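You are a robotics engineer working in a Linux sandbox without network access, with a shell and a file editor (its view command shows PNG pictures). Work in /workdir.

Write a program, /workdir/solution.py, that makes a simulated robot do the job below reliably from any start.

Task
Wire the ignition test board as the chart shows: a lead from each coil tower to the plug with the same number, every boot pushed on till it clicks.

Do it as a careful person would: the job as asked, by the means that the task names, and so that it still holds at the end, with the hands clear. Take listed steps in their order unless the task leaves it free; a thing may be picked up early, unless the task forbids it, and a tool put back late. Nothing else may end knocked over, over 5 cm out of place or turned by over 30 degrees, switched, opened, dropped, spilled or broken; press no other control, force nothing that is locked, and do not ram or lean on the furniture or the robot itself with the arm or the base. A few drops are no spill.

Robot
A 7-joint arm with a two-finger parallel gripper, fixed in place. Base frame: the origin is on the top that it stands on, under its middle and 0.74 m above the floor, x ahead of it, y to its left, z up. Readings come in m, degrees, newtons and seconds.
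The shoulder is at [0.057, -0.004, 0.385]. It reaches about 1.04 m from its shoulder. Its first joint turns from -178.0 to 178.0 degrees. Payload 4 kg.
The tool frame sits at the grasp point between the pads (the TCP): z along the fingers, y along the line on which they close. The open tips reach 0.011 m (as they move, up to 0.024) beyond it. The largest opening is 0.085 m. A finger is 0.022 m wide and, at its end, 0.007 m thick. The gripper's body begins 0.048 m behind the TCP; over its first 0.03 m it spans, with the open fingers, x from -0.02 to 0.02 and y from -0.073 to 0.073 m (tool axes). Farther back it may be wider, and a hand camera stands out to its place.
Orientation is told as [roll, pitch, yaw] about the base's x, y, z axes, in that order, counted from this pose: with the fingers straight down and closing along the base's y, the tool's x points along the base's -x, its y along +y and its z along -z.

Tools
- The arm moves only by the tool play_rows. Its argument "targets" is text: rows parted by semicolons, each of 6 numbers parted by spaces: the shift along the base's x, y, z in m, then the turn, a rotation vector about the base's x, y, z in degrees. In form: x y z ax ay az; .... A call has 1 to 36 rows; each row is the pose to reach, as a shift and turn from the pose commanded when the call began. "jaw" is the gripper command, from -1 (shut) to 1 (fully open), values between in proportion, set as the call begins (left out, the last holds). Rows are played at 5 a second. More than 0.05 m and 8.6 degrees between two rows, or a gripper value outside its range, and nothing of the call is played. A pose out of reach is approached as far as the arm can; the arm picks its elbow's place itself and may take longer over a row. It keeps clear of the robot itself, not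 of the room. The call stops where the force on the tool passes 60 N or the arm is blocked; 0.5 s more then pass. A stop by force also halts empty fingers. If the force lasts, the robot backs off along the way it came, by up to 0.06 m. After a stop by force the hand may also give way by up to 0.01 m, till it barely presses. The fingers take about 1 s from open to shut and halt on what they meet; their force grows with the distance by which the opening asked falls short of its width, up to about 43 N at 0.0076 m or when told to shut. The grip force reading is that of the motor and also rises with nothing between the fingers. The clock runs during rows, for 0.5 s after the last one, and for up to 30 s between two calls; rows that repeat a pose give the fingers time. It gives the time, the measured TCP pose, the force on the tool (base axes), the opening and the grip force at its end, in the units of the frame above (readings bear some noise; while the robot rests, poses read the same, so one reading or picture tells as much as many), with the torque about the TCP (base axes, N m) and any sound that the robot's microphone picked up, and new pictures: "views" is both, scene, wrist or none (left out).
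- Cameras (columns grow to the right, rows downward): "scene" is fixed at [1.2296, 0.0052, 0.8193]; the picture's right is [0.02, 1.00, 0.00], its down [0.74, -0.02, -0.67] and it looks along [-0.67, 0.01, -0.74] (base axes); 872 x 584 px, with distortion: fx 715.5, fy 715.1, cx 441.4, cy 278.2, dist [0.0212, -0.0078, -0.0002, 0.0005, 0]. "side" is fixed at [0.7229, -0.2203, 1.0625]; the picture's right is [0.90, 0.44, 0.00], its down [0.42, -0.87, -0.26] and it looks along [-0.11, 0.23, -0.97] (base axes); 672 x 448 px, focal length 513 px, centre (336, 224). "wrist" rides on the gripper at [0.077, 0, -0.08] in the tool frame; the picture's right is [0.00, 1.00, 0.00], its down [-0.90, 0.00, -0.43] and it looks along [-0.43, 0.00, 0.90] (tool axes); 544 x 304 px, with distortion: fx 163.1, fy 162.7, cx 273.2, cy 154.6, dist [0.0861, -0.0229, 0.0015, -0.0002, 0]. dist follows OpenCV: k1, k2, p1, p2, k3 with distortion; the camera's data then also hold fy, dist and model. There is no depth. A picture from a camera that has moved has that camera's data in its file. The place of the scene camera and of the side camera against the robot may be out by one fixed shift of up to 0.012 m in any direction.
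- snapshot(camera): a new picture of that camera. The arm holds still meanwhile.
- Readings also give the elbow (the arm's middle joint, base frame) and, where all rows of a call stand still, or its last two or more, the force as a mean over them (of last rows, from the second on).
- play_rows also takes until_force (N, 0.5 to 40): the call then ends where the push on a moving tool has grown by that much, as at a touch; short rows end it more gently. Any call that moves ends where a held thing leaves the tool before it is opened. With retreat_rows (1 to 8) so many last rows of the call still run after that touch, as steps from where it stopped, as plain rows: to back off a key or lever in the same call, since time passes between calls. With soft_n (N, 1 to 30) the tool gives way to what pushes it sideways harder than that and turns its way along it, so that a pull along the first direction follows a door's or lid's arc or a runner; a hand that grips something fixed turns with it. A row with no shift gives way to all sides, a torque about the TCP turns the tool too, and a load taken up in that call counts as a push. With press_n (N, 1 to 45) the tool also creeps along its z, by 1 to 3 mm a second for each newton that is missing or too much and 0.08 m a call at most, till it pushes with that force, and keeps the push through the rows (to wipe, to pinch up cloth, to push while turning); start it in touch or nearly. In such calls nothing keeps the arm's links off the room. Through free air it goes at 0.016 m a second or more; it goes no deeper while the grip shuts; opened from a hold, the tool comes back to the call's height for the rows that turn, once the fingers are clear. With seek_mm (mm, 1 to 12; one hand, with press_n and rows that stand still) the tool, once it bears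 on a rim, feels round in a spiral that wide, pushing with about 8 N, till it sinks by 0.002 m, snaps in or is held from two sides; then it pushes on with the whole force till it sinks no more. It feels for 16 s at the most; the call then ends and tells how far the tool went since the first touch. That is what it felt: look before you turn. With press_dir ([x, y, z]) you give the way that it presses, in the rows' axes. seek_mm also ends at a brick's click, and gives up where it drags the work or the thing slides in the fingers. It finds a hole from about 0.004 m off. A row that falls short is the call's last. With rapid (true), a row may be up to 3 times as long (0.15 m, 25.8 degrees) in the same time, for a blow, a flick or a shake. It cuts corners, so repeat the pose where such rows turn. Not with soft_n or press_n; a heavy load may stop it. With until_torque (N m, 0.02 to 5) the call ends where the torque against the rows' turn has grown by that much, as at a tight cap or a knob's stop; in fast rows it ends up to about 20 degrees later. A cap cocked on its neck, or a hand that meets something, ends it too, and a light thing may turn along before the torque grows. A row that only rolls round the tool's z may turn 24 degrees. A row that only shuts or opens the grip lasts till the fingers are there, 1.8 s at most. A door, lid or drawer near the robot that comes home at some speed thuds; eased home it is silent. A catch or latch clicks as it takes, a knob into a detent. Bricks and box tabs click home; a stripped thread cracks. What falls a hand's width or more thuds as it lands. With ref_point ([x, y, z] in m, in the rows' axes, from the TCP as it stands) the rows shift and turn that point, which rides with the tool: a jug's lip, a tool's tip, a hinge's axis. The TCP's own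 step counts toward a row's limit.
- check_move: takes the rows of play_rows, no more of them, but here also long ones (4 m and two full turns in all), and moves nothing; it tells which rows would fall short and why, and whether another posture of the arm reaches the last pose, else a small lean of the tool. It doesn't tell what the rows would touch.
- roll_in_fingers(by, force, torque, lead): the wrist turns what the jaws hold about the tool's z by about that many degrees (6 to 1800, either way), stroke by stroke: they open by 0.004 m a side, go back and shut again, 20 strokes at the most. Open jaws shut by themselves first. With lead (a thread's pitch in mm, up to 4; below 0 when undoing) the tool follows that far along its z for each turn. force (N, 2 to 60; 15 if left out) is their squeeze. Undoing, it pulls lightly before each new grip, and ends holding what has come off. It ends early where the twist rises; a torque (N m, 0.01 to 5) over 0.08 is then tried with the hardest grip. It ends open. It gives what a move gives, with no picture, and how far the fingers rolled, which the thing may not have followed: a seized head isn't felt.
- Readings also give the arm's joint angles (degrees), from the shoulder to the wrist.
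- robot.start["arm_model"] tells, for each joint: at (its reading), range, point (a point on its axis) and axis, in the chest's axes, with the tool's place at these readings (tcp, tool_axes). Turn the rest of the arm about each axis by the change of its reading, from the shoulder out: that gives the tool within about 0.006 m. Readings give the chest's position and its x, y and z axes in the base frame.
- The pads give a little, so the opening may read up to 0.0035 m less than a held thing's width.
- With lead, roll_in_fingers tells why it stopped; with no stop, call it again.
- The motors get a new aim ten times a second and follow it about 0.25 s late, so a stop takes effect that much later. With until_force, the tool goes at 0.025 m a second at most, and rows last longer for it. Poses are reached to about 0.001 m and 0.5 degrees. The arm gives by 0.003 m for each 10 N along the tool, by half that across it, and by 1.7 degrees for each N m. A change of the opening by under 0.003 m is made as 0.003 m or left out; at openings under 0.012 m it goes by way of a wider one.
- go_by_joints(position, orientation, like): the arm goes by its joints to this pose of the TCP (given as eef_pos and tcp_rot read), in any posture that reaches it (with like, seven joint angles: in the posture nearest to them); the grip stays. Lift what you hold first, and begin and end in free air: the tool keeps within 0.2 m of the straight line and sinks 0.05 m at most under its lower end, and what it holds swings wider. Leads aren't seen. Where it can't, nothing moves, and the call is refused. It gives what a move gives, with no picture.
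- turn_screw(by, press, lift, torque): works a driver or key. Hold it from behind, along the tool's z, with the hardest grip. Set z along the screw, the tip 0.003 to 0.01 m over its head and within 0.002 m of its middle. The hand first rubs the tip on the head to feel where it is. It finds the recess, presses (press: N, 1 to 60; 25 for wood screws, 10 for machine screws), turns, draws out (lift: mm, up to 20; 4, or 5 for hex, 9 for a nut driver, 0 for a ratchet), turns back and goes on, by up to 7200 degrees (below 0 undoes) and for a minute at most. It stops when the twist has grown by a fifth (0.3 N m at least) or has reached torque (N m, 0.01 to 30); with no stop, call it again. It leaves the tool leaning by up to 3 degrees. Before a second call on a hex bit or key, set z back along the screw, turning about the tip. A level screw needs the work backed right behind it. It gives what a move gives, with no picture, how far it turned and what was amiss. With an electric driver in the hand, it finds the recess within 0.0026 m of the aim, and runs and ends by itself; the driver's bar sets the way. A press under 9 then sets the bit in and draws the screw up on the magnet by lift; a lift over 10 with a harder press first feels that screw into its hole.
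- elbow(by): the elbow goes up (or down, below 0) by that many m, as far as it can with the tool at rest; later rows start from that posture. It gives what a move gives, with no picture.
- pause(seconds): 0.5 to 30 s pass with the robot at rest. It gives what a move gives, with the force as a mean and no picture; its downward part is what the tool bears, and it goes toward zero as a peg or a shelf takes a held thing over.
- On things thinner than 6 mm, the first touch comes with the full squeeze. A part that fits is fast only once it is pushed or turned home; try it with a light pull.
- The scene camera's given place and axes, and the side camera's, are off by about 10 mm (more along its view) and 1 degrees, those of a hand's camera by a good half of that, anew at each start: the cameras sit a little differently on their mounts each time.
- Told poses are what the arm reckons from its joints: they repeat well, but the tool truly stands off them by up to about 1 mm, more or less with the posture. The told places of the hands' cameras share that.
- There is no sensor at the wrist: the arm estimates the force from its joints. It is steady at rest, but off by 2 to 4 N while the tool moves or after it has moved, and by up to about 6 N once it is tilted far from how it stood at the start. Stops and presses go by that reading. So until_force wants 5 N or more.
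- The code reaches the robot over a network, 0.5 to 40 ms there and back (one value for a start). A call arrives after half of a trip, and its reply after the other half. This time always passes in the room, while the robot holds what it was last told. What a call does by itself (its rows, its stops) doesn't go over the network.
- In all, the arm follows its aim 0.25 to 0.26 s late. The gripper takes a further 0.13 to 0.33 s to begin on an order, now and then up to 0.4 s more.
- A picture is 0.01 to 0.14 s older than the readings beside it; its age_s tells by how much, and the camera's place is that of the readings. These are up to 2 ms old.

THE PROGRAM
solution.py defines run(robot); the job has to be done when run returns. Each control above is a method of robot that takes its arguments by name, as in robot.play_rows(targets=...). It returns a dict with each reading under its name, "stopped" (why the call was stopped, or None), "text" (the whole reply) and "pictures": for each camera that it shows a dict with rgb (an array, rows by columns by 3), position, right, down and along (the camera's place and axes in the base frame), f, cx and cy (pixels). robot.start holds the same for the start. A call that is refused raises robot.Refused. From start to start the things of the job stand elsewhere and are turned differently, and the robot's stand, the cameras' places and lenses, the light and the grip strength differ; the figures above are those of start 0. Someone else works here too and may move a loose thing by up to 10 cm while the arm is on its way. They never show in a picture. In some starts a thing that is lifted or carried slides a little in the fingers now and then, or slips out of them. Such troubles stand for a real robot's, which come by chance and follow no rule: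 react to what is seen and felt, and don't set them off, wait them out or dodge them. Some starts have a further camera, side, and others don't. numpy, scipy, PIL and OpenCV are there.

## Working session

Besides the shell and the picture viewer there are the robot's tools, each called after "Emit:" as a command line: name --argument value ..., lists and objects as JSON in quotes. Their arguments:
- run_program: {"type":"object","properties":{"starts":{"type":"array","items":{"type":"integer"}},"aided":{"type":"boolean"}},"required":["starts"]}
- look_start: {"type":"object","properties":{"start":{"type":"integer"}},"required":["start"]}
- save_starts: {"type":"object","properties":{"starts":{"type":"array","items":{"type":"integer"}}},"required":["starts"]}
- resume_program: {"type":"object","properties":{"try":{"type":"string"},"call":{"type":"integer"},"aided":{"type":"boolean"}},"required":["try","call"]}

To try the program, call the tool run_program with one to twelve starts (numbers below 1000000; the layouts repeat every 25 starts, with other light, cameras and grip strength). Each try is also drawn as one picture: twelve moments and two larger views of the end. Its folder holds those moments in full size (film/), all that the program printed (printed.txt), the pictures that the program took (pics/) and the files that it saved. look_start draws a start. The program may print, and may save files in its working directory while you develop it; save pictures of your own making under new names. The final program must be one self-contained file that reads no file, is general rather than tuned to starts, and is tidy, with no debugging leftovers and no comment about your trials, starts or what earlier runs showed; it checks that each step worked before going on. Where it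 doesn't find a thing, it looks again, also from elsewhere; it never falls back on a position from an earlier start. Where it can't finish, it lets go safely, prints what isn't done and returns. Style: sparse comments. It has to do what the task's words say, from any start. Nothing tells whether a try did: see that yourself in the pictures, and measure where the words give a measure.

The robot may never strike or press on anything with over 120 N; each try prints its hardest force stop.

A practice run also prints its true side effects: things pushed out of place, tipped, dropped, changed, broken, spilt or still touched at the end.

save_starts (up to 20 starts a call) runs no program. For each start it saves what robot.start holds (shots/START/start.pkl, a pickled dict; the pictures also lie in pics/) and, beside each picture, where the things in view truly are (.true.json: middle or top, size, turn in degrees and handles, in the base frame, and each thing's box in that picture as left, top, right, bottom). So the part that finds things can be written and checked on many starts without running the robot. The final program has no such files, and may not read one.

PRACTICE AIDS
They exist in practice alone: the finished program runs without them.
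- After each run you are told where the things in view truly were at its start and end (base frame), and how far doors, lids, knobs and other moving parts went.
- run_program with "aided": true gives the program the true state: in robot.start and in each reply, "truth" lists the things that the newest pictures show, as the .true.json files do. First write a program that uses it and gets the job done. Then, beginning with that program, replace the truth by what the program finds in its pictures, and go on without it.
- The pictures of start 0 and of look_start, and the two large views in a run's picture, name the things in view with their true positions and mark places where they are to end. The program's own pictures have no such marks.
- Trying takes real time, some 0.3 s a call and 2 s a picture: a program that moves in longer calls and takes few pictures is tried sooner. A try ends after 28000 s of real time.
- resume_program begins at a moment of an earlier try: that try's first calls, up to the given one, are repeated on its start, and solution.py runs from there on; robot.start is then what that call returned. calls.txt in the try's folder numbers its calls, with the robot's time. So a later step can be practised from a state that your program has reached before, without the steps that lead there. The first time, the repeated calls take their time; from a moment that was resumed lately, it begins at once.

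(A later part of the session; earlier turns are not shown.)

```bash
cd /workdir; cat src/3_board.py src/4_leads.py
```

```text
def board_pattern():
    """Points on the board's top faces and the bench around it, with their rough colours."""
    parts = [((-0.2, 0.2, -0.19, 0.09, 0.0), (175, 165, 140)), (PLATE, (55, 80, 105)), (STRAP, (175, 95, 55)),
             (BLOCK, (175, 95, 55)), (RAIL, (160, 160, 160)), (COIL, (45, 45, 45))]
    xy = grid(np.arange(-0.196, 0.2, 0.008), np.arange(-0.188, 0.09, 0.008))
    z, colour = np.zeros(len(xy)), np.zeros((len(xy), 3))
    for (x0, x1, y0, y1, top), rgb in parts:
        inside = (xy[:, 0] > x0) & (xy[:, 0] < x1) & (xy[:, 1] > y0) & (xy[:, 1] < y1)
        z[inside], colour[inside] = top, rgb
    return np.column_stack([xy, z]), np.log(colour + 10)


def chart_pattern():
    """Points on the chart's face, from the middle of its foot, with their rough colours."""
    parts = [((-0.19, 0.135, 0.262, 0.288), 110), ((-0.162, 0.169, 0.045, 0.083), 140),
             ((-0.164, 0.171, 0.019, 0.032), 135), ((0.095, 0.175, 0.16, 0.22), 145),
             ((-0.082, 0.084, 0.133, 0.245), 55)]
    xv = grid(np.arange(-0.2, 0.201, 0.008), np.arange(0.006, 0.295, 0.008))
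    shade = np.full(len(xv), 190.0)
    for (x0, x1, v0, v1), grey in parts:
        shade[(xv[:, 0] > x0) & (xv[:, 0] < x1) & (xv[:, 1] > v0) & (xv[:, 1] < v1)] = grey
    for x in (-0.126, -0.042, 0.042, 0.126):
        shade[norm(xv - [x, 0.066]) < 0.01] = 60
    points = np.column_stack([xv[:, 0], xv[:, 1] * np.sin(CHART_LEAN), xv[:, 1] * np.cos(CHART_LEAN)])
    return points, np.log(np.tile(shade[:, None], 3) + 10)


def likeness(view, image, points, colours):
    """Correlation of the expected with the seen colours, for one set of points or a stack of sets."""
    uv, seen = view.sees(points)
    weight = seen[..., None].astype(np.float32)
    count = np.maximum(weight.sum(-2, keepdims=True), 1)

    def centred(values):
        values = values - 0.6 * values.mean(-1, keepdims=True)
        return (values - (values * weight).sum(-2, keepdims=True) / count) * weight

    a, b = centred(sample(image, uv)), centred(colours)
    match = (a * b).sum((-1, -2)) / np.sqrt((a * a).sum((-1, -2)) * (b * b).sum((-1, -2)) + 1e-9)
    return match * np.sqrt(seen.mean(-1))


def placed(poses, points):
    return points @ transposed(turn(poses[:, 2:] * UP)) + (poses * [1, 1, 0])[:, None]


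def polish(score, start, steps):
    steps = np.asarray(steps, float)
    simplex = np.vstack([np.zeros(len(steps)), np.eye(len(steps))])
    best = minimize(lambda x: -score(start + x * steps), simplex[0], method="Nelder-Mead",
                    options={"initial_simplex": simplex, "xatol": 0.03, "fatol": 1e-4})
    return start + best.x * steps, -best.fun


def best_place(views, pattern, poses):
    """The pose on the bench, out of the given ones and then refined, at which a pattern fits the pictures best."""
    points, colours = pattern
    coarse = [v.log_colour(0.005 * v.focal[0] + 1) for v in views]
    fine = [v.log_colour(1.5) for v in views]

    def score(poses, images, every):
        where = placed(poses, points[::every])
        return np.mean([likeness(v, i, where, colours[::every]) for v, i in zip(views, images)], axis=0)

    scores = np.concatenate([score(part, coarse, 5) for part in np.array_split(poses, len(poses) // 500 + 1)])
    fits = [polish(lambda p: score(p[None], fine, 1)[0], poses[i], (0.01, 0.01, 0.05))
            for i in np.argsort(-scores)[:4]]
    pose, quality = max(fits, key=lambda fit: fit[1])
    return Place(*pose), quality


def find_board(view):
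    """The board's rough place in one picture, searched about the copper-coloured patches."""
    red, green, blue = cv2.split(view.log_colour(1.5))
    copper = cv2.GaussianBlur(red - green + 0.3 * (green - blue), (0, 0), 0.004 * view.focal[0])
    rows, columns = np.nonzero(copper == cv2.dilate(copper, np.ones((15, 15))))
    spots = view.on_level(np.column_stack([columns, rows]), BLOCK[4])
    order = [i for i in np.argsort(-copper[rows, columns]) if norm(spots[i]) < 1.0][:12]
    if not order:
        return None
    yaws = np.radians(np.arange(0, 360, 4))
    middles = (spots[order][:, None] - apply(turn(yaws[:, None] * UP), BRASS[4])).reshape(-1, 3)
    board, quality = best_place([view], board_pattern(), np.column_stack([middles[:, :2], np.tile(yaws, len(order))]))
    return board if quality > 0.3 else None


def find_chart(views, board):
    near = grid(np.arange(-0.24, 0.25, 0.02), np.arange(0.04, 0.33, 0.02), np.radians(np.arange(-40, 41, 8)))
    poses = np.column_stack([board.to_base(near * [1, 1, 0])[:, :2], near[:, 2] + board.yaw])
    return best_place(views, chart_pattern(), poses)


def brass_spots(view):
    red, green, blue = cv2.split(view.log_colour(0.6))
    yellow = np.minimum(red, green + 0.3) - blue - 2 * np.maximum(red - green - 0.4, 0)
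    yellow *= np.exp(0.5 * (green - 5))
    smooth = cv2.GaussianBlur(yellow, (0, 0), 1.3)
    contrast = smooth - cv2.medianBlur(cv2.GaussianBlur(yellow, (0, 0), 5), 5)
    peaks = (contrast == cv2.dilate(contrast, np.ones((11, 11)))) & (contrast > 0.08)
    peaks[:8] = peaks[-8:] = peaks[:, :8] = peaks[:, -8:] = False
    offsets = np.arange(-7, 8)
    spots = []
    for row, column in zip(*np.nonzero(peaks)):
        patch = yellow[row - 7:row + 8, column - 7:column + 8]
        floor = np.median(patch)
        rise = smooth[row, column] - floor
        weight = np.clip(patch - floor - 0.4 * rise, 0, 0.35 * rise)
        total = weight.sum()
        if total > 0 and weight[1:-1, 1:-1].sum() > 0.95 * total:
            spots.append([column + weight.sum(0) @ offsets / total, row + weight.sum(1) @ offsets / total])
    return np.array(spots).reshape(-1, 2)


def calibrate(pictures, board):
    """Solves the hand camera's mounting error and the board's place together, from the brass tips."""
    points, colours = board_pattern()
    images = [View(p).log_colour(2.0) for p in pictures]
    spread = np.array([0.006, 0.006, 0.012, 0.012, 0.012, 0.012])

    def score(x):
        where = Place(*x[3:]).to_base(points[::2])
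        error = np.r_[x[:3], 0, 0, 0]
        return np.mean([likeness(View(p, error), i, where, colours[::2]) for p, i in zip(pictures, images)])

    x, _ = polish(score, np.r_[0, 0, 0, board.pose], (0.006, 0.006, 0.01, 0.01, 0.01, 0.03))
    x = np.r_[x[:3], 0, 0, 0, x[3:]]
    spots = [brass_spots(View(p)) for p in pictures]

    def expected(x):
        where = Place(*x[6:]).to_base(BRASS)
        return np.array([View(p, x[:6]).project(where)[0] for p in pictures])

    for reach in (12, 5, 2):
        uv = expected(x)
        seen = np.full_like(uv, np.inf)
        for i, found in enumerate(spots):
            if len(found):
                seen[i] = found[norm(uv[i][:, None] - found).argmin(1)]
        used = norm(seen - uv) < reach
        if used.sum() < 15 or used[:, 4].sum() < 2:
            return None
        fit = least_squares(lambda x: np.r_[(expected(x) - seen)[used].ravel() / 0.3, x[:6] / spread], x,
                            loss="soft_l1", x_scale=0.01)
        x = fit.x
    return (x[:6], Place(*x[6:])) if np.median(np.abs(fit.fun)) < 1.5 else None


DIGITS = {1: [[(-4, 6), (0, 9), (0, -9)], [(-5, -9), (5, -9)]],
          2: [[(-5, 5), (-3, 8), (0, 9), (4, 7), (4, 3), (-5, -7), (-5, -9), (5, -9)]],
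          3: [[(-5, 6), (0, 9), (4, 7), (4, 3), (-1, 0), (5, -3), (4, -7), (0, -9), (-5, -6)]],
          4: [[(3, -9), (3, 9), (-6, -4), (7, -4)]]}


def read_numbers(views, board, middles, light):
    """The numbers 1 to 4 that are printed at four places on the board, and the margin of that reading."""
    size = 0.00095 if light else 0.0008
    templates = {}
    for digit, strokes in DIGITS.items():
        canvas = np.zeros((52, 40), np.uint8)
        cv2.polylines(canvas, [np.int32(np.array(s) * [2, -2] + [20, 26]) for s in strokes], False, 255, 6)
        templates[digit] = cv2.GaussianBlur(canvas.astype(np.float32), (0, 0), 2.5)
    down, right = np.mgrid[-32:32, -26:26] * size / 2
    patch = np.stack([right, -down, 0 * down], axis=-1)
    scores = np.zeros((4, 5))
    for view in views:
        grey = view.log_colour(0.3).mean(2) * (1 if light else -1)
        for i, middle in enumerate(middles):
            uv, seen = view.project(board.to_base(middle + patch))
            if seen.all():
                for digit, template in templates.items():
                    match = cv2.matchTemplate(sample(grey, uv), template, cv2.TM_CCOEFF_NORMED).max()
                    scores[i, digit] += max(match, 0) ** 3
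    ranked = sorted(itertools.permutations(DIGITS), key=lambda order: -scores[range(4), order].sum())
    return ranked[0], scores[range(4), ranked[0]].sum() - scores[range(4), ranked[1]].sum()
BOOT_RADIUS = {"grey": 0.0105, "black": 0.009}
BOOT_BARREL = {"grey": 0.032, "black": 0.055}
BOOT_LENGTH = {"grey": 0.048, "black": 0.075}
CABLE_LENGTH, CABLE_RADIUS = 0.468, 0.0035
OTHER = {"grey": "black", "black": "grey"}


def widest(image, size):
    return cv2.dilate(image, cv2.getStructuringElement(cv2.MORPH_ELLIPSE, (size, size)))


class Sight(View):
    """A hand camera picture with maps of what looks like cable and like boots."""

    def __init__(self, picture, error, board, opening=FULL_OPENING):
        super().__init__(picture, error)
        self.free = self.free_of_hand(opening)
        bench = grid(np.arange(-0.5, 0.5, 0.01), np.arange(-0.19, 0.08, 0.01), [0])
        uv, weight = self.sees(board.to_base(bench[np.abs(bench[:, 0]) > 0.18]))
        colour = self.log_colour(0.6)
        values = sample(colour, uv[weight > 0]) if (weight > 0).sum() > 30 else colour[::8, ::8].reshape(-1, 3)
        colour -= np.median(values[values[:, 1] >= np.median(values[:, 1])], axis=0)
        light = colour.mean(2)
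        blue = colour[..., 2] - colour[..., :2].mean(2)
        smooth = cv2.GaussianBlur(blue, (0, 0), 0.7)
        peak = widest(smooth, 7)
        thin = ramp(smooth - cv2.morphologyEx(smooth, cv2.MORPH_OPEN, np.ones((25, 25))), 0.1, 0.25)
        cable = ramp(smooth, 0.35, np.maximum(peak, 0.6)) * thin * ramp(light, -1.9, -1.6)
        middle = cv2.GaussianBlur(cable, (0, 0), 1.0) + cv2.GaussianBlur(cable, (0, 0), 2.5)
        self.ridge = (middle / np.maximum(widest(middle, 5), 0.5)) ** 3 * ramp(widest(cable, 5), 0.2, 0.7) * self.free
        black = ramp(light, -0.5, -0.95) * ramp(smooth, 0.5, 0.3)
        grey = ramp(light, -1.0, -0.6) * ramp(smooth, 0.02, 0.08) * ramp(smooth, 0.34, 0.22) * ramp(light, 0.45, 0.25)
        self.maps = np.dstack([light, blue, black, grey]).astype(np.float32)

    def free_of_hand(self, opening):
        R = frame(self.picture["along"], np.asarray(self.picture["right"], float)) @ CAMERA_AXES.T
        spheres = hand_spheres(opening)
        spheres = spheres[spheres[:, 2] > -0.075]
        around = unit(grid(*[(-1, 0, 1)] * 3))
        skin = spheres[:, None, :3] + around * (spheres[:, None, 3:] + 0.0015) - CAMERA_AT
        uv = self.project(skin @ R.T + self.picture["position"])[0]
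        free = np.ones(self.rgb.shape[:2], np.uint8)
        for i, j in zip(*np.nonzero(norm(spheres[:, None, :3] - spheres[:, :3]) < 0.028)):
            if i <= j and spheres[i, 1] * spheres[j, 1] >= 0:
                cv2.fillConvexPoly(free, cv2.convexHull(np.int32(np.vstack([uv[i], uv[j]]))), 0)
        return free.astype(np.float32)

    def sees(self, points):
        """Pixel positions, and a weight that is zero where a point is hidden and falls with its distance."""
        uv, seen = self.project(points)
        return uv, seen * (sample(self.free, uv) > 0.9) * ramp(norm(points - self.position), 0.6, 0.33)


def cable_evidence(sights, points):
    """How well each point lies on a cable's middle line in the pictures that show it, and their number."""
    total = count = 0
    for sight in sights:
        uv, weight = sight.sees(points)
        total, count = total + sample(sight.ridge, uv) * weight, count + weight
    return total / (count + 0.5), count


def cable_cloud(sights, world):
    """Points on the cables, found along the rays through each picture's cable pixels."""
    found = [np.zeros((0, 3))]
    depths = 0.07 * 1.012 ** np.arange(170)
    for sight in sights:
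        rows, columns = np.nonzero(sight.ridge > 0.8)
        if len(rows) == 0:
            continue
        points = sight.position + sight.rays(np.column_stack([columns, rows]))[:, None] * depths[:, None]
        local = world.board.to_local(points)
        possible = (local[..., 2] > np.where(local[..., 1] < -0.2, -0.12, -0.002)) & (local[..., 2] < 0.38)
        possible &= (np.abs(local[..., 0]) < np.where(local[..., 2] < 0.06, 0.62, 0.42)) & (local[..., 1] > -0.42)
        score = np.zeros(possible.shape)
        evidence, count = cable_evidence(sights, points[possible])
        score[possible] = evidence * (count > 2.2)
        points = points[np.arange(len(score)), score.argmax(1)][score.max(1) > 0.45]
        near = points[:, None] + unit(points - sight.position)[:, None] * np.linspace(-0.003, 0.003, 7)[:, None]
        evidence = cable_evidence(sights, near)[0]
        found.append(near[np.arange(len(near)), evidence.argmax(1)][evidence.max(1, initial=0) > 0.55])
    points = np.vstack(found)
    points = points[(world.board_distance(points) > 0) & (world.room_distance(points) > 0.002)]
    _, cell, count = np.unique(np.round(points / 0.003), axis=0, return_inverse=True, return_counts=True)
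    points = np.column_stack([np.bincount(cell.ravel(), points[:, i]) / count for i in range(3)])
    tree = cKDTree(points)
    return points[(tree.query_ball_point(points, 0.008, return_length=True) >= 4)
                  & (tree.query_ball_point(points, 0.02, return_length=True) >= 9)]


class Boot:
    def __init__(self, kind, mouth, axis, quality=1.0):
        self.kind, self.mouth, self.axis, self.quality = kind, mouth, axis, quality
        self.radius = BOOT_RADIUS[kind]
        self.tail = mouth - BOOT_LENGTH[kind] * axis
        self.middle = (mouth + self.tail) / 2

    def distance(self, points):
        ends = self.mouth - 0.6 * self.radius * self.axis, self.tail + 0.012 * self.axis
        return segment_distance(points, *ends) - self.radius

    def shown(self, sights):
        return cable_evidence(sights, np.array([self.mouth, self.tail]))[1].min()

    def evidence(self, sights):
        return boot_evidence(sights, self.kind, self.tail[None], self.axis[None])[0]

    def looks_off(self, sights):
        """Whether the pictures show that a seated boot is gone, or stands too high."""
        if len(sights) < 3 or self.shown(sights) < 3:
            return False
        rises = np.array([-0.002, 0, 0.002, 0.007, 0.011, 0.015, 0.019, 0.023])[:, None]
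        scores = boot_evidence(sights, self.kind, self.tail + rises * UP, np.tile(self.axis, (len(rises), 1)))
        return scores[:3].max() < max(0.3, scores[3:].max() - 0.04)


def boot_evidence(sights, kind, tails, axes):
    """How well boots with these tails and axes fit the pictures, by their colour, outline and cable."""
    length, barrel, radius = BOOT_LENGTH[kind], BOOT_BARREL[kind], BOOT_RADIUS[kind]
    stations = np.r_[0.006, 0.011, np.linspace(length - barrel + 0.002, length - 0.003, 5)]
    radii = np.interp(stations, [0, length - barrel], [0.005, radius])[:, None]
    line = tails[:, None] + stations[:, None] * axes[:, None]
    mouths = tails + length * axes
    behind = tails[:, None] - np.array([0.003, 0.007, 0.012])[:, None] * axes[:, None]
    arc = np.radians([-40, 0, 40])[:, None]
    channel = 2 if kind == "black" else 3
    total = count = 0
    for sight in sights:
        ray = line[:, 3] - sight.position
        blur = 1.3 * norm(ray)[:, None, None] / sight.focal[0]
        ray = unit(ray)
        side = unit(np.cross(axes, ray))
        onward = np.cross(ray, side)
        bulge = np.cross(side, axes)
        bulge *= np.where(dot(bulge, onward) < 0, -1, 1)[:, None]
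        rim = mouths[:, None] + radius * (np.cos(arc) * bulge[:, None] + np.sin(arc) * side[:, None])
        outline = np.concatenate([line + radii * side[:, None], line - radii * side[:, None], rim], 1)
        outward = np.stack([side] * 7 + [-side] * 7 + [onward] * 3, 1)
        uv, weight = sight.sees(np.concatenate([outline - blur * outward, outline + blur * outward, line, behind], 1))
        values = sample(sight.maps, uv)
        inside, outside, core = values[:, :17], values[:, 17:34], values[:, 34:41]
        step = inside - outside
        lighter = np.maximum(-step[..., 0], 0) / 0.3 if kind == "black" else np.abs(step[..., 0]) / 0.5
        edge = np.hypot(lighter, step[..., 1] / (0.3 if kind == "black" else 0.12))
        edge = edge / (1 + edge) * (0.4 + 0.6 * inside[..., channel])
        joint = ramp(values[:, 41, 1] - core[:, 0, 1], 0, 0.6)
        score = (0.75 * edge[:, :14].mean(1) + 0.3 * edge[:, 14:].mean(1) + 0.25 * core[..., channel].mean(1)
                 + 0.1 * joint + 0.1 * sample(sight.ridge, uv[:, 41:]).mean(1) - 0.2 * ramp(core[:, :3, 1], 0.4, 0.7).mean(1))
        weight = weight[:, 34:].min(1)
        total, count = total + score * weight, count + weight
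    return total / (count + 0.3) * ramp(count, 1.0, 2.2)


def fit_boot(sights, kind, tail, axis, spread=1.0, rounds=12):
    random = np.random.default_rng(0)
    half = BOOT_LENGTH[kind] / 2
    best = np.r_[tail + half * axis, half * axis]
    scale = np.diag([0.003] * 3 + [0.004] * 3) * spread
    for _ in range(rounds):
        tries = np.vstack([best, best + random.normal(size=(90, 6)) @ scale])
        axes = unit(tries[:, 3:])
        tries[:, 3:] = half * axes
        score = boot_evidence(sights, kind, tries[:, :3] - tries[:, 3:], axes)
        elite = tries[np.argsort(-score)[:14]]
        scale = np.linalg.cholesky(0.6 * np.cov(elite.T) + 0.4 * scale.T @ scale + 1e-9 * np.eye(6)).T
        best = elite[:7].mean(0)
    axis = unit(best[3:])
    return Boot(kind, best[:3] + half * axis, axis, score.max())


def distinct(boots, taken=()):
    """The boots that don't overlap a surer one, or one of those taken."""
    kept = []
    for boot in sorted(boots, key=lambda b: -b.quality):
        if all(min(b.distance(boot.middle), boot.distance(b.middle)) > 0.005 for b in [*kept, *taken]):
            kept.append(boot)
    return kept


def find_boots(sights, cloud, known):
    """The boots at the ends of the cables and at the places where some were before."""
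    fits = [fit_boot(sights, b.kind, b.tail, b.axis, 1.0, 6) for b in known]
    if len(cloud) >= 10:
        tangents = np.array([np.linalg.eigh(np.cov(cloud[near].T))[1][:, 2]
                             for near in cKDTree(cloud).query(cloud, 9)[1]])
        axes = np.vstack([tangents, -tangents])
        tails = np.vstack([cloud, cloud]) + 0.002 * axes
        for kind in BOOT_LENGTH:
            score = boot_evidence(sights, kind, tails, axes)
            for _ in range(12):
                i = score.argmax()
                if score[i] < 0.2:
                    break
                fits.append(fit_boot(sights, kind, tails[i], axes[i], 1.3, 6))
                score[(norm(tails - tails[i]) < 0.012) & (axes @ axes[i] > 0.6)] = 0
    fits = [fit_boot(sights, b.kind, b.tail, b.axis, 0.5) for b in fits if b.quality > 0.42]
    return [b for b in fits if b.quality > 0.66]


def trace(cable, boot, others):
    """Follows the cable from a boot: the likeliest line, and for each other boot the likeliest line that ends there."""
    step, limit = 0.008, 0.0065
    bends = np.vstack([np.zeros(2)] + [size * heading(np.arange(n) * 2 * np.pi / n)[:, :2]
                                       for size, n in ((0.14, 6), (0.3, 8), (0.5, 8))])
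    lines, ways, costs = boot.tail[None, None], -boot.axis[None], np.zeros(1)
    joined, sure = {}, None
    for count in range(1, int(1.25 * CABLE_LENGTH / step)):
        across = frame(ways, np.array([0.37, 0.61, 0.7]))[..., :2]
        ways = unit(ways[:, None] + bends @ transposed(across))
        ends = lines[:, None, -1] + step * ways
        off = np.minimum(cable.query(ends, distance_upper_bound=limit)[0], limit)
        costs = (costs[:, None] + (off / 0.004) ** 2 + 5 * dot(bends, bends)).ravel()
        ends, ways = ends.reshape(-1, 3), ways.reshape(-1, 3)
        order = np.argsort(costs)[:1500]
        cells = np.round(np.hstack([ends[order] / 0.004, ways[order] / 0.4])) @ 1000.0 ** np.arange(-1, 2, 0.5)
        keep = order[np.sort(np.unique(cells, return_index=True)[1])[:160]]
        lines = np.concatenate([lines[keep // len(bends)], ends[keep, None]], 1)
        ways, costs = ways[keep], costs[keep]
        if count <= 8 or (costs[0] < 15 + 0.7 * count and count * step <= CABLE_LENGTH):
            sure = lines[0]
        for other in others:
            miss = norm(lines[:, -1] - other.tail)
            total = costs + (miss / 0.005) ** 2 + 8 * (1 - ways @ other.axis)
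            total += ((count * step - CABLE_LENGTH) / 0.02) ** 2
            i = total.argmin()
            if miss[i] < 0.012 and total[i] < joined.get(other, (np.inf,))[0]:
                joined[other] = total[i], lines[i]
    return sure, joined
```

```bash
cd /workdir; cat src/5_world.py
```

```text
def box_distance(points, box, bottom=-1.0):
    x0, x1, y0, y1, top = box
    low, high = np.array([x0, y0, bottom]), np.array([x1, y1, top])
    out = np.maximum(low - points, points - high)
    return norm(over(out)) + np.minimum(out.max(-1), 0)


def post_distance(points, centre, radius, top):
    aside = np.hypot(points[..., 0] - centre[0], points[..., 1] - centre[1]) - radius
    above = points[..., 2] - top
    return np.hypot(over(aside), over(above)) + np.minimum(np.maximum(aside, above), 0)


def segment_distance(points, a, b):
    share = np.clip(dot(points - a, b - a) / dot(b - a, b - a), 0, 1)
    return norm(points - a - share[..., None] * (b - a))


def blocks_distance(local):
    return np.min([box_distance(local, box) for box in (RAIL, COIL, COIL_EARS, BLOCK)], axis=0)


class World:
    """What is known of the bench: the board, the chart, the boots and the cables."""

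    def __init__(self, board, shoulder):
        self.board, self.shoulder = board, shoulder
        self.chart = None
        self.loose, self.seated = [], {}
        self.lines, self.partner = {}, {}
        self.set_cloud(np.zeros((0, 3)))

    @property
    def near(self):
        """The way along the board toward the robot's side."""
        return self.board.R[:, 0] * np.sign(self.board.to_local(self.shoulder)[0])

    @property
    def back(self):
        return self.board.R[:, 1]

    def set_cloud(self, points):
        self.cloud, self.cable, self.arches = points, cKDTree(points), cKDTree(points[points[:, 2] > 0.06])

    def update(self, sights):
        """Replaces what was known of the part of the bench that these pictures show."""
        evidence, count = cable_evidence(sights, self.cloud)
        fresh = cable_cloud(sights, self)
        stays = (count < 2.2) | (evidence > 0.45)
        if len(fresh):
            stays &= cKDTree(fresh).query(self.cloud)[0] > 0.006
        self.set_cloud(np.vstack([self.cloud[stays], fresh]))
        seated = list(self.seated.values())
        found = distinct(filter(self.may_rest, find_boots(sights, fresh, self.loose)), seated)
        unseen = [b for b in self.loose if b.shown(sights) < 2.2 or b.evidence(sights) > 0.5]
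        self.loose = found + distinct(unseen, seated + found)
        self.pair_up()
        self.drop_ghosts()

    def may_rest(self, boot):
        points = self.board.to_local([boot.mouth, boot.middle, boot.tail])
        return min(points[:, 2].min(), blocks_distance(points).min()) > 0.002 and self.room_distance(boot.middle) > 0

    def pair_up(self):
        """Traces the leads; each boot gets its cable's line and, where that was followed through, its partner."""
        wired = {b: self.seated.get((OTHER[kind], number)) for (kind, number), b in self.seated.items()}
        unwired = self.loose + [b for b, mate in wired.items() if mate is None]
        self.lines, self.partner, links = {}, {}, []
        for boot in self.loose + list(wired):
            others = [b for b in unwired if b.kind != boot.kind] if boot in unwired else [wired[boot]]
            self.lines[boot], joined = trace(self.cable, boot, others)
            links += [(cost, boot, other, line) for other, (cost, line) in joined.items() if cost < 90]
        for _, boot, other, line in sorted(links, key=lambda link: link[0]):
            if boot not in self.partner and other not in self.partner:
                self.partner[boot], self.partner[other] = other, boot
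                self.lines[boot], self.lines[other] = line, line[::-1]

    def drop_ghosts(self):
        """Forgets boots and points in the air that belong to no lead."""
        self.loose = [b for b in self.loose if b.middle[2] < 0.07 or b in self.partner]
        self.lines = {b: self.lines[b] for b in self.loose + list(self.seated.values())}
        traced = cKDTree(np.vstack([np.zeros((0, 3)), *self.lines.values()]))
        real = (self.cloud[:, 2] < 0.07) | (traced.query(self.cloud)[0] < 0.02)
        for boot in self.seated.values():
            real |= norm(self.cloud - boot.tail - 0.06 * UP) < (0.17 if boot in self.partner else 0.28)
        self.set_cloud(self.cloud[real])

    def without(self, line, boots=()):
        """The same bench with a stretch of cable and some boots left out."""
        rest = copy.copy(self)
        rest.set_cloud(self.cloud[cKDTree(line).query(self.cloud)[0] > np.where(self.cloud[:, 2] > 0.03, 0.011, 0.0065)])
        rest.loose = [b for b in self.loose if b not in boots]
        return rest

    def lifted(self, boot):
        return self.without(self.lines[boot], [boot, self.partner.get(boot)])

    def covered(self, boot):
        """From 0 to 1, how surely another lead lies across this one."""
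        own, most = self.lines[boot], 0
        for other, line in self.lines.items():
            offset = np.vstack([line, other.middle, other.mouth])[:, None] - own
            rises = offset[(norm(offset[..., :2]) < 0.01) & (np.abs(offset[..., 2]) < 0.03), 2]
            if other not in (boot, self.partner.get(boot)) and len(rises):
                most = max(most, ramp(rises.mean(), 0, 0.004))
        return most

    def is_far(self, boot):
        return (boot.middle - self.board.origin) @ self.near < 0

    def expect_arch(self, a, b):
        """Adds the cable that should now stand between two points."""
        angle = np.linspace(0, np.pi, 40)[:, None]
        height = 0.85 * np.sqrt(max(CABLE_LENGTH ** 2 - dot(b - a, b - a), 0)) / 2
        arch = a + (b - a) * (1 - np.cos(angle)) / 2 + height * np.sin(angle) * UP
        self.set_cloud(np.vstack([self.cloud, arch]))

    def board_distance(self, points):
        local = self.board.to_local(points)
        distance = box_distance(local, PLATE[:4] + (0.08,))
        near = distance < 0.05
        p = local[near]
        parts = [box_distance(p, PLATE), blocks_distance(p)]
        nearest = np.column_stack([np.abs(np.abs(p[:, 0]) - 0.07), p[:, 1:]])
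        parts += [post_distance(nearest, (0.035, PLUGS[0, 1]), *size) for size in ((0.0095, 0.046), (0.0053, 0.079))]
        parts += [post_distance(np.abs(p), TOWERS[1], *size) for size in ((0.0115, 0.057), (0.007, 0.078))]
        distance[near] = np.min(parts, axis=0)
        return distance

    def room_distance(self, points):
        """Distance from the chart, the uprights behind it and the robot's own stand."""
        if self.chart is None:
            chart = box_distance(self.board.to_local(points), (-0.36, 0.36, 0.1, 0.5, 0.28))
        else:
            p = self.chart.to_local(points)
            face = p[..., 2] * np.sin(CHART_LEAN) - p[..., 1] * np.cos(CHART_LEAN)
            box = box_distance(p, (-CHART_HALF_WIDTH, CHART_HALF_WIDTH, 0, CHART_DEPTH, CHART_HEIGHT))
            chart = np.maximum(face, box) - 0.006
        wall = 0.34 - self.board.to_local(points)[..., 1]
        return np.min([chart, wall, box_distance(points, (-0.1, 0.125, -0.125, 0.21, 0.105), 0.06),
                       post_distance(points, (0, 0), 0.1, 0.07), post_distance(points, (0.06, 0), 0.055, 0.45),
                       post_distance(points, (-0.055, 0.17), 0.04, 2.0)], axis=0)

    def boot_distance(self, points):
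        distance = np.ones(points.shape[:-1])
        low = points[..., 2] < 0.25
        p, nearest = points[low], distance[low]
        for boot in self.loose + list(self.seated.values()):
            near = np.abs(p - boot.middle).max(-1) < 0.13
            nearest[near] = np.minimum(nearest[near], boot.distance(p[near]))
        distance[low] = nearest
        return distance

    def gaps(self, points, radii):
        """Gap between each sphere and the hard things."""
        return np.min([points[..., 2], self.board_distance(points), self.room_distance(points) - 0.004,
                       self.boot_distance(points)], axis=0) - radii

    def poking(self, points, radii):
        """How deep each set of spheres gets into the standing cables; below zero where it stays clear."""
        return (radii + CABLE_RADIUS - self.arches.query(points, distance_upper_bound=0.08)[0]).max(-1)

    def link_room(self, kin, q):
        return self.gaps(kin.link_points(q), kin.LINK_RADIUS).min(-1)

    def ground_cost(self, points):
        """How bad each point of the bench is as a place for a boot that is to be picked up again."""
        local = self.board.to_local(points)
        reach = norm((points - self.shoulder)[..., :2])
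        room = np.min([blocks_distance(local * [1, 1, 0]), self.room_distance(points + 0.07 * UP) - 0.02,
                       self.boot_distance(points + 0.01 * UP) + 0.01], axis=0)
        cost = 20 * over(0.25 - reach) + 30 * over(reach - 0.58) + 70 * over(0.055 - room)
        cost += 15 * over(-0.15 - local[..., 1]) + 25 * over(0.025 - self.cable.query(points)[0])
        on_bench = (local[..., 1] > -0.185) & (np.abs(local[..., 0]) < 0.52)
        return np.where(on_bench & (room > 0.02) & (reach < 0.68), cost, np.inf)


def brushing(points, radii, cable, margin):
    """How badly each set of spheres gets into the cables."""
    depth = margin + radii + CABLE_RADIUS - cable.query(points, distance_upper_bound=np.max(radii) + 0.01 + margin)[0]
    depth = np.clip(depth, 0, margin + 0.025)
    return (depth + 25 * over(depth - margin) ** 2).sum(-1)


def cutting(world, points, radii):
    """How far a way goes into the standing cables, beyond what its two ends make necessary."""
    depth = world.poking(points, radii)
    gone = np.r_[0, np.cumsum(norm(np.diff(points, axis=0)).max(-1))]
    allowed = np.maximum(depth[0] - 0.4 * gone, depth[-1] - 0.4 * (gone[-1] - gone))
    return over(depth - np.maximum(allowed, -0.012)).max()


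def arm_spheres(kin, q, spheres):
    points = np.concatenate([spheres_at(spheres, *kin.forward(q)[:2]), kin.link_points(q)], -2)
    return points, np.r_[spheres[:, 3], np.full(points.shape[-2] - len(spheres), kin.LINK_RADIUS)]


def along(world, kin, q, stations, R, spheres, least):
    """From each posture, the postures through a row of tool positions, and their cost; infinite where blocked."""
    postures, cost = [], 0
    for position in stations:
        q, error = kin.follow(q, position, R, 6)
        points, radii = arm_spheres(kin, q, spheres)
        free = (error < 0.002) & (world.gaps(points, radii).min(-1) > least)
        cost = cost + np.where(free, kin.strain(q) / len(stations), np.inf)
        cost = cost + 6 * brushing(points, radii, world.cable, 0.008) + 100 * over(world.poking(points, radii) + 0.006)
        postures.append(q)
    return np.stack(postures, -2), cost


def best_way(world, kin, start, goal, spheres, heights, hazard=None):
    """The cost and the postures of the best of a family of ways between two postures."""
    share = np.linspace(0, 1, 25)
    lifts = ramp(np.minimum(share, 1 - share), 0, 0.22)[:, None]
    seeds, places = [], []
    for progress in (share[:, None], ramp(share, 0.14, 0.86)[:, None]):
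        line = start + progress * (goal - start)
        curved, axes = kin.forward(line)[:2]
        asides = [0, -0.1 * axes[..., 2], *(0.1 * heading(world.board.yaw + np.arange(8) * np.pi / 4))]
        for base, aside, height in itertools.product((curved, curved[0] + progress * (curved[-1] - curved[0])),
                                                     asides, heights):
            seeds.append(line)
            places.append(base + lifts * (aside + over(height - (base + aside)[:, 2:]) * UP))
    seeds, places = np.array(seeds), np.array(places)
    axes = kin.forward(seeds)[1]
    q, error = kin.follow(seeds, places, axes, 5)
    jumps = np.abs(np.diff(q, axis=1)).max((1, 2))
    good = (error.max(1) < 0.004) & (jumps < 0.25 + np.abs(goal - start).max() / 10)
    q, places, axes = q[good], places[good], axes[good]
    costs = norm(np.diff(places, axis=1)).sum(1) + 2 * np.minimum(kin.strain(q), 3).mean(1)
    if hazard:
        costs += hazard(places, axes)
    best = np.inf, None
    ends = np.linspace(0, 1, 2 * len(share) - 1)
    for i in np.argsort(costs):
        if costs[i] > best[0] - 0.15:
            break
        way = np.vstack([np.stack([q[i, :-1], (q[i, :-1] + q[i, 1:]) / 2], 1).reshape(-1, 7), goal])
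        points, radii = arm_spheres(kin, way, spheres)
        cost = costs[i] + 5 * brushing(points, radii, world.cable, 0.015).sum() + 600 * cutting(world, points, radii)
        if cost < best[0]:
            gap = world.gaps(points, radii).min(-1)
            allowed = np.minimum(gap[0] + 0.08 * ends, gap[-1] + 0.08 * ends[::-1]) - 0.003
            cost += 3 * over(np.minimum(allowed, 0.04) - gap).sum()
            if cost < best[0] and np.all(gap >= np.minimum(allowed, 0.015)):
                best = cost, way
    return best


def free_way(world, arm, goal):
    return best_way(world, arm.kin, arm.q, goal, hand_spheres(arm.opening), (0, 0.17, 0.25, 0.33, 0.4, 0.48))


def viewpoints(world, arm, random, patch, earlier, rolled, keep_out):
    """Postures from which the hand camera sees a patch (centre, radius, distance, facing) unlike the earlier ones."""
    centre, radius, distance, facing = patch
    count, kin = 3000, arm.kin
    plane = frame(facing, world.board.R[:, 0])
    targets = centre + radius * np.vstack([np.zeros(3), heading(np.arange(6) * np.pi / 3)]) @ plane.T
    slant = np.radians(65) * np.sqrt(random.random((count, 1)))
    away = (np.sin(slant) * heading(random.uniform(0, 2 * np.pi, count)) + np.cos(slant) * UP) @ plane.T
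    stretch = random.uniform(0.85, 1.6, count)
    eyes = centre + away * distance * stretch[:, None]
    camera = frame(-away + random.normal(0, 0.3, (count, 3)), heading(random.uniform(0, 2 * np.pi, count)))
    camera[::2] = turn(random.normal(0, 0.25, (count // 2, 3))) @ arm.R @ CAMERA_AXES
    local = (targets - eyes[:, None]) @ camera
    x, y = np.moveaxis(local[..., :2] / np.maximum(local[..., 2:], 1e-3), -1, 0)
    shown = (np.abs(x) < 1.3) & (y > -0.8) & (y < np.where(np.abs(x) < 0.25, 0.5, 0.18))
    rays = targets + np.linspace(0.15, 0.9, 8)[:, None, None, None] * (eyes[:, None] - targets)
    shown &= np.all(world.room_distance(rays) > np.minimum(world.room_distance(targets), 0.005), axis=0)
    axes = camera @ CAMERA_AXES.T
    positions = eyes - axes @ CAMERA_AT
    cost = 5 * (1 - shown.mean(1)) + 3 * stretch + 0.8 * slant[:, 0] ** 2
    cost += np.maximum(0.8 * norm(rotvec_of(axes @ arm.R.T)), 2.5 * norm(positions - arm.position))
    for view in earlier:
        cost += 6 * np.exp(-(norm(away - unit(view.position - centre)) / 0.38) ** 2)
        cost += rolled * np.exp(-(norm(camera[..., 0] - view.R[:, 0]) / 0.6) ** 2)
    keep = shown[:, 0] & (shown.mean(1) > 0.5)
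    q, strain = kin.postures(positions[keep], axes[keep])
    cost = np.where(strain < 1.2, cost[keep, None] + strain + 0.3 * norm(q - arm.q), np.inf)
    q, cost = q[np.arange(len(q)), cost.argmin(1)], cost.min(1, initial=np.inf)
    order = np.argsort(cost)[:np.isfinite(cost).sum()]
    for first in range(0, len(order), 100):
        batch = q[order[first:first + 100]]
        points, radii = arm_spheres(kin, batch, hand_spheres(FULL_OPENING))
        free = (world.gaps(points, radii).min(-1) > 0.04) & (brushing(points, radii, world.cable, 0.03) == 0)
        if keep_out:
            free &= (box_distance(world.board.to_local(points), keep_out) - radii).min(-1) > 0
        yield from batch[free]
```

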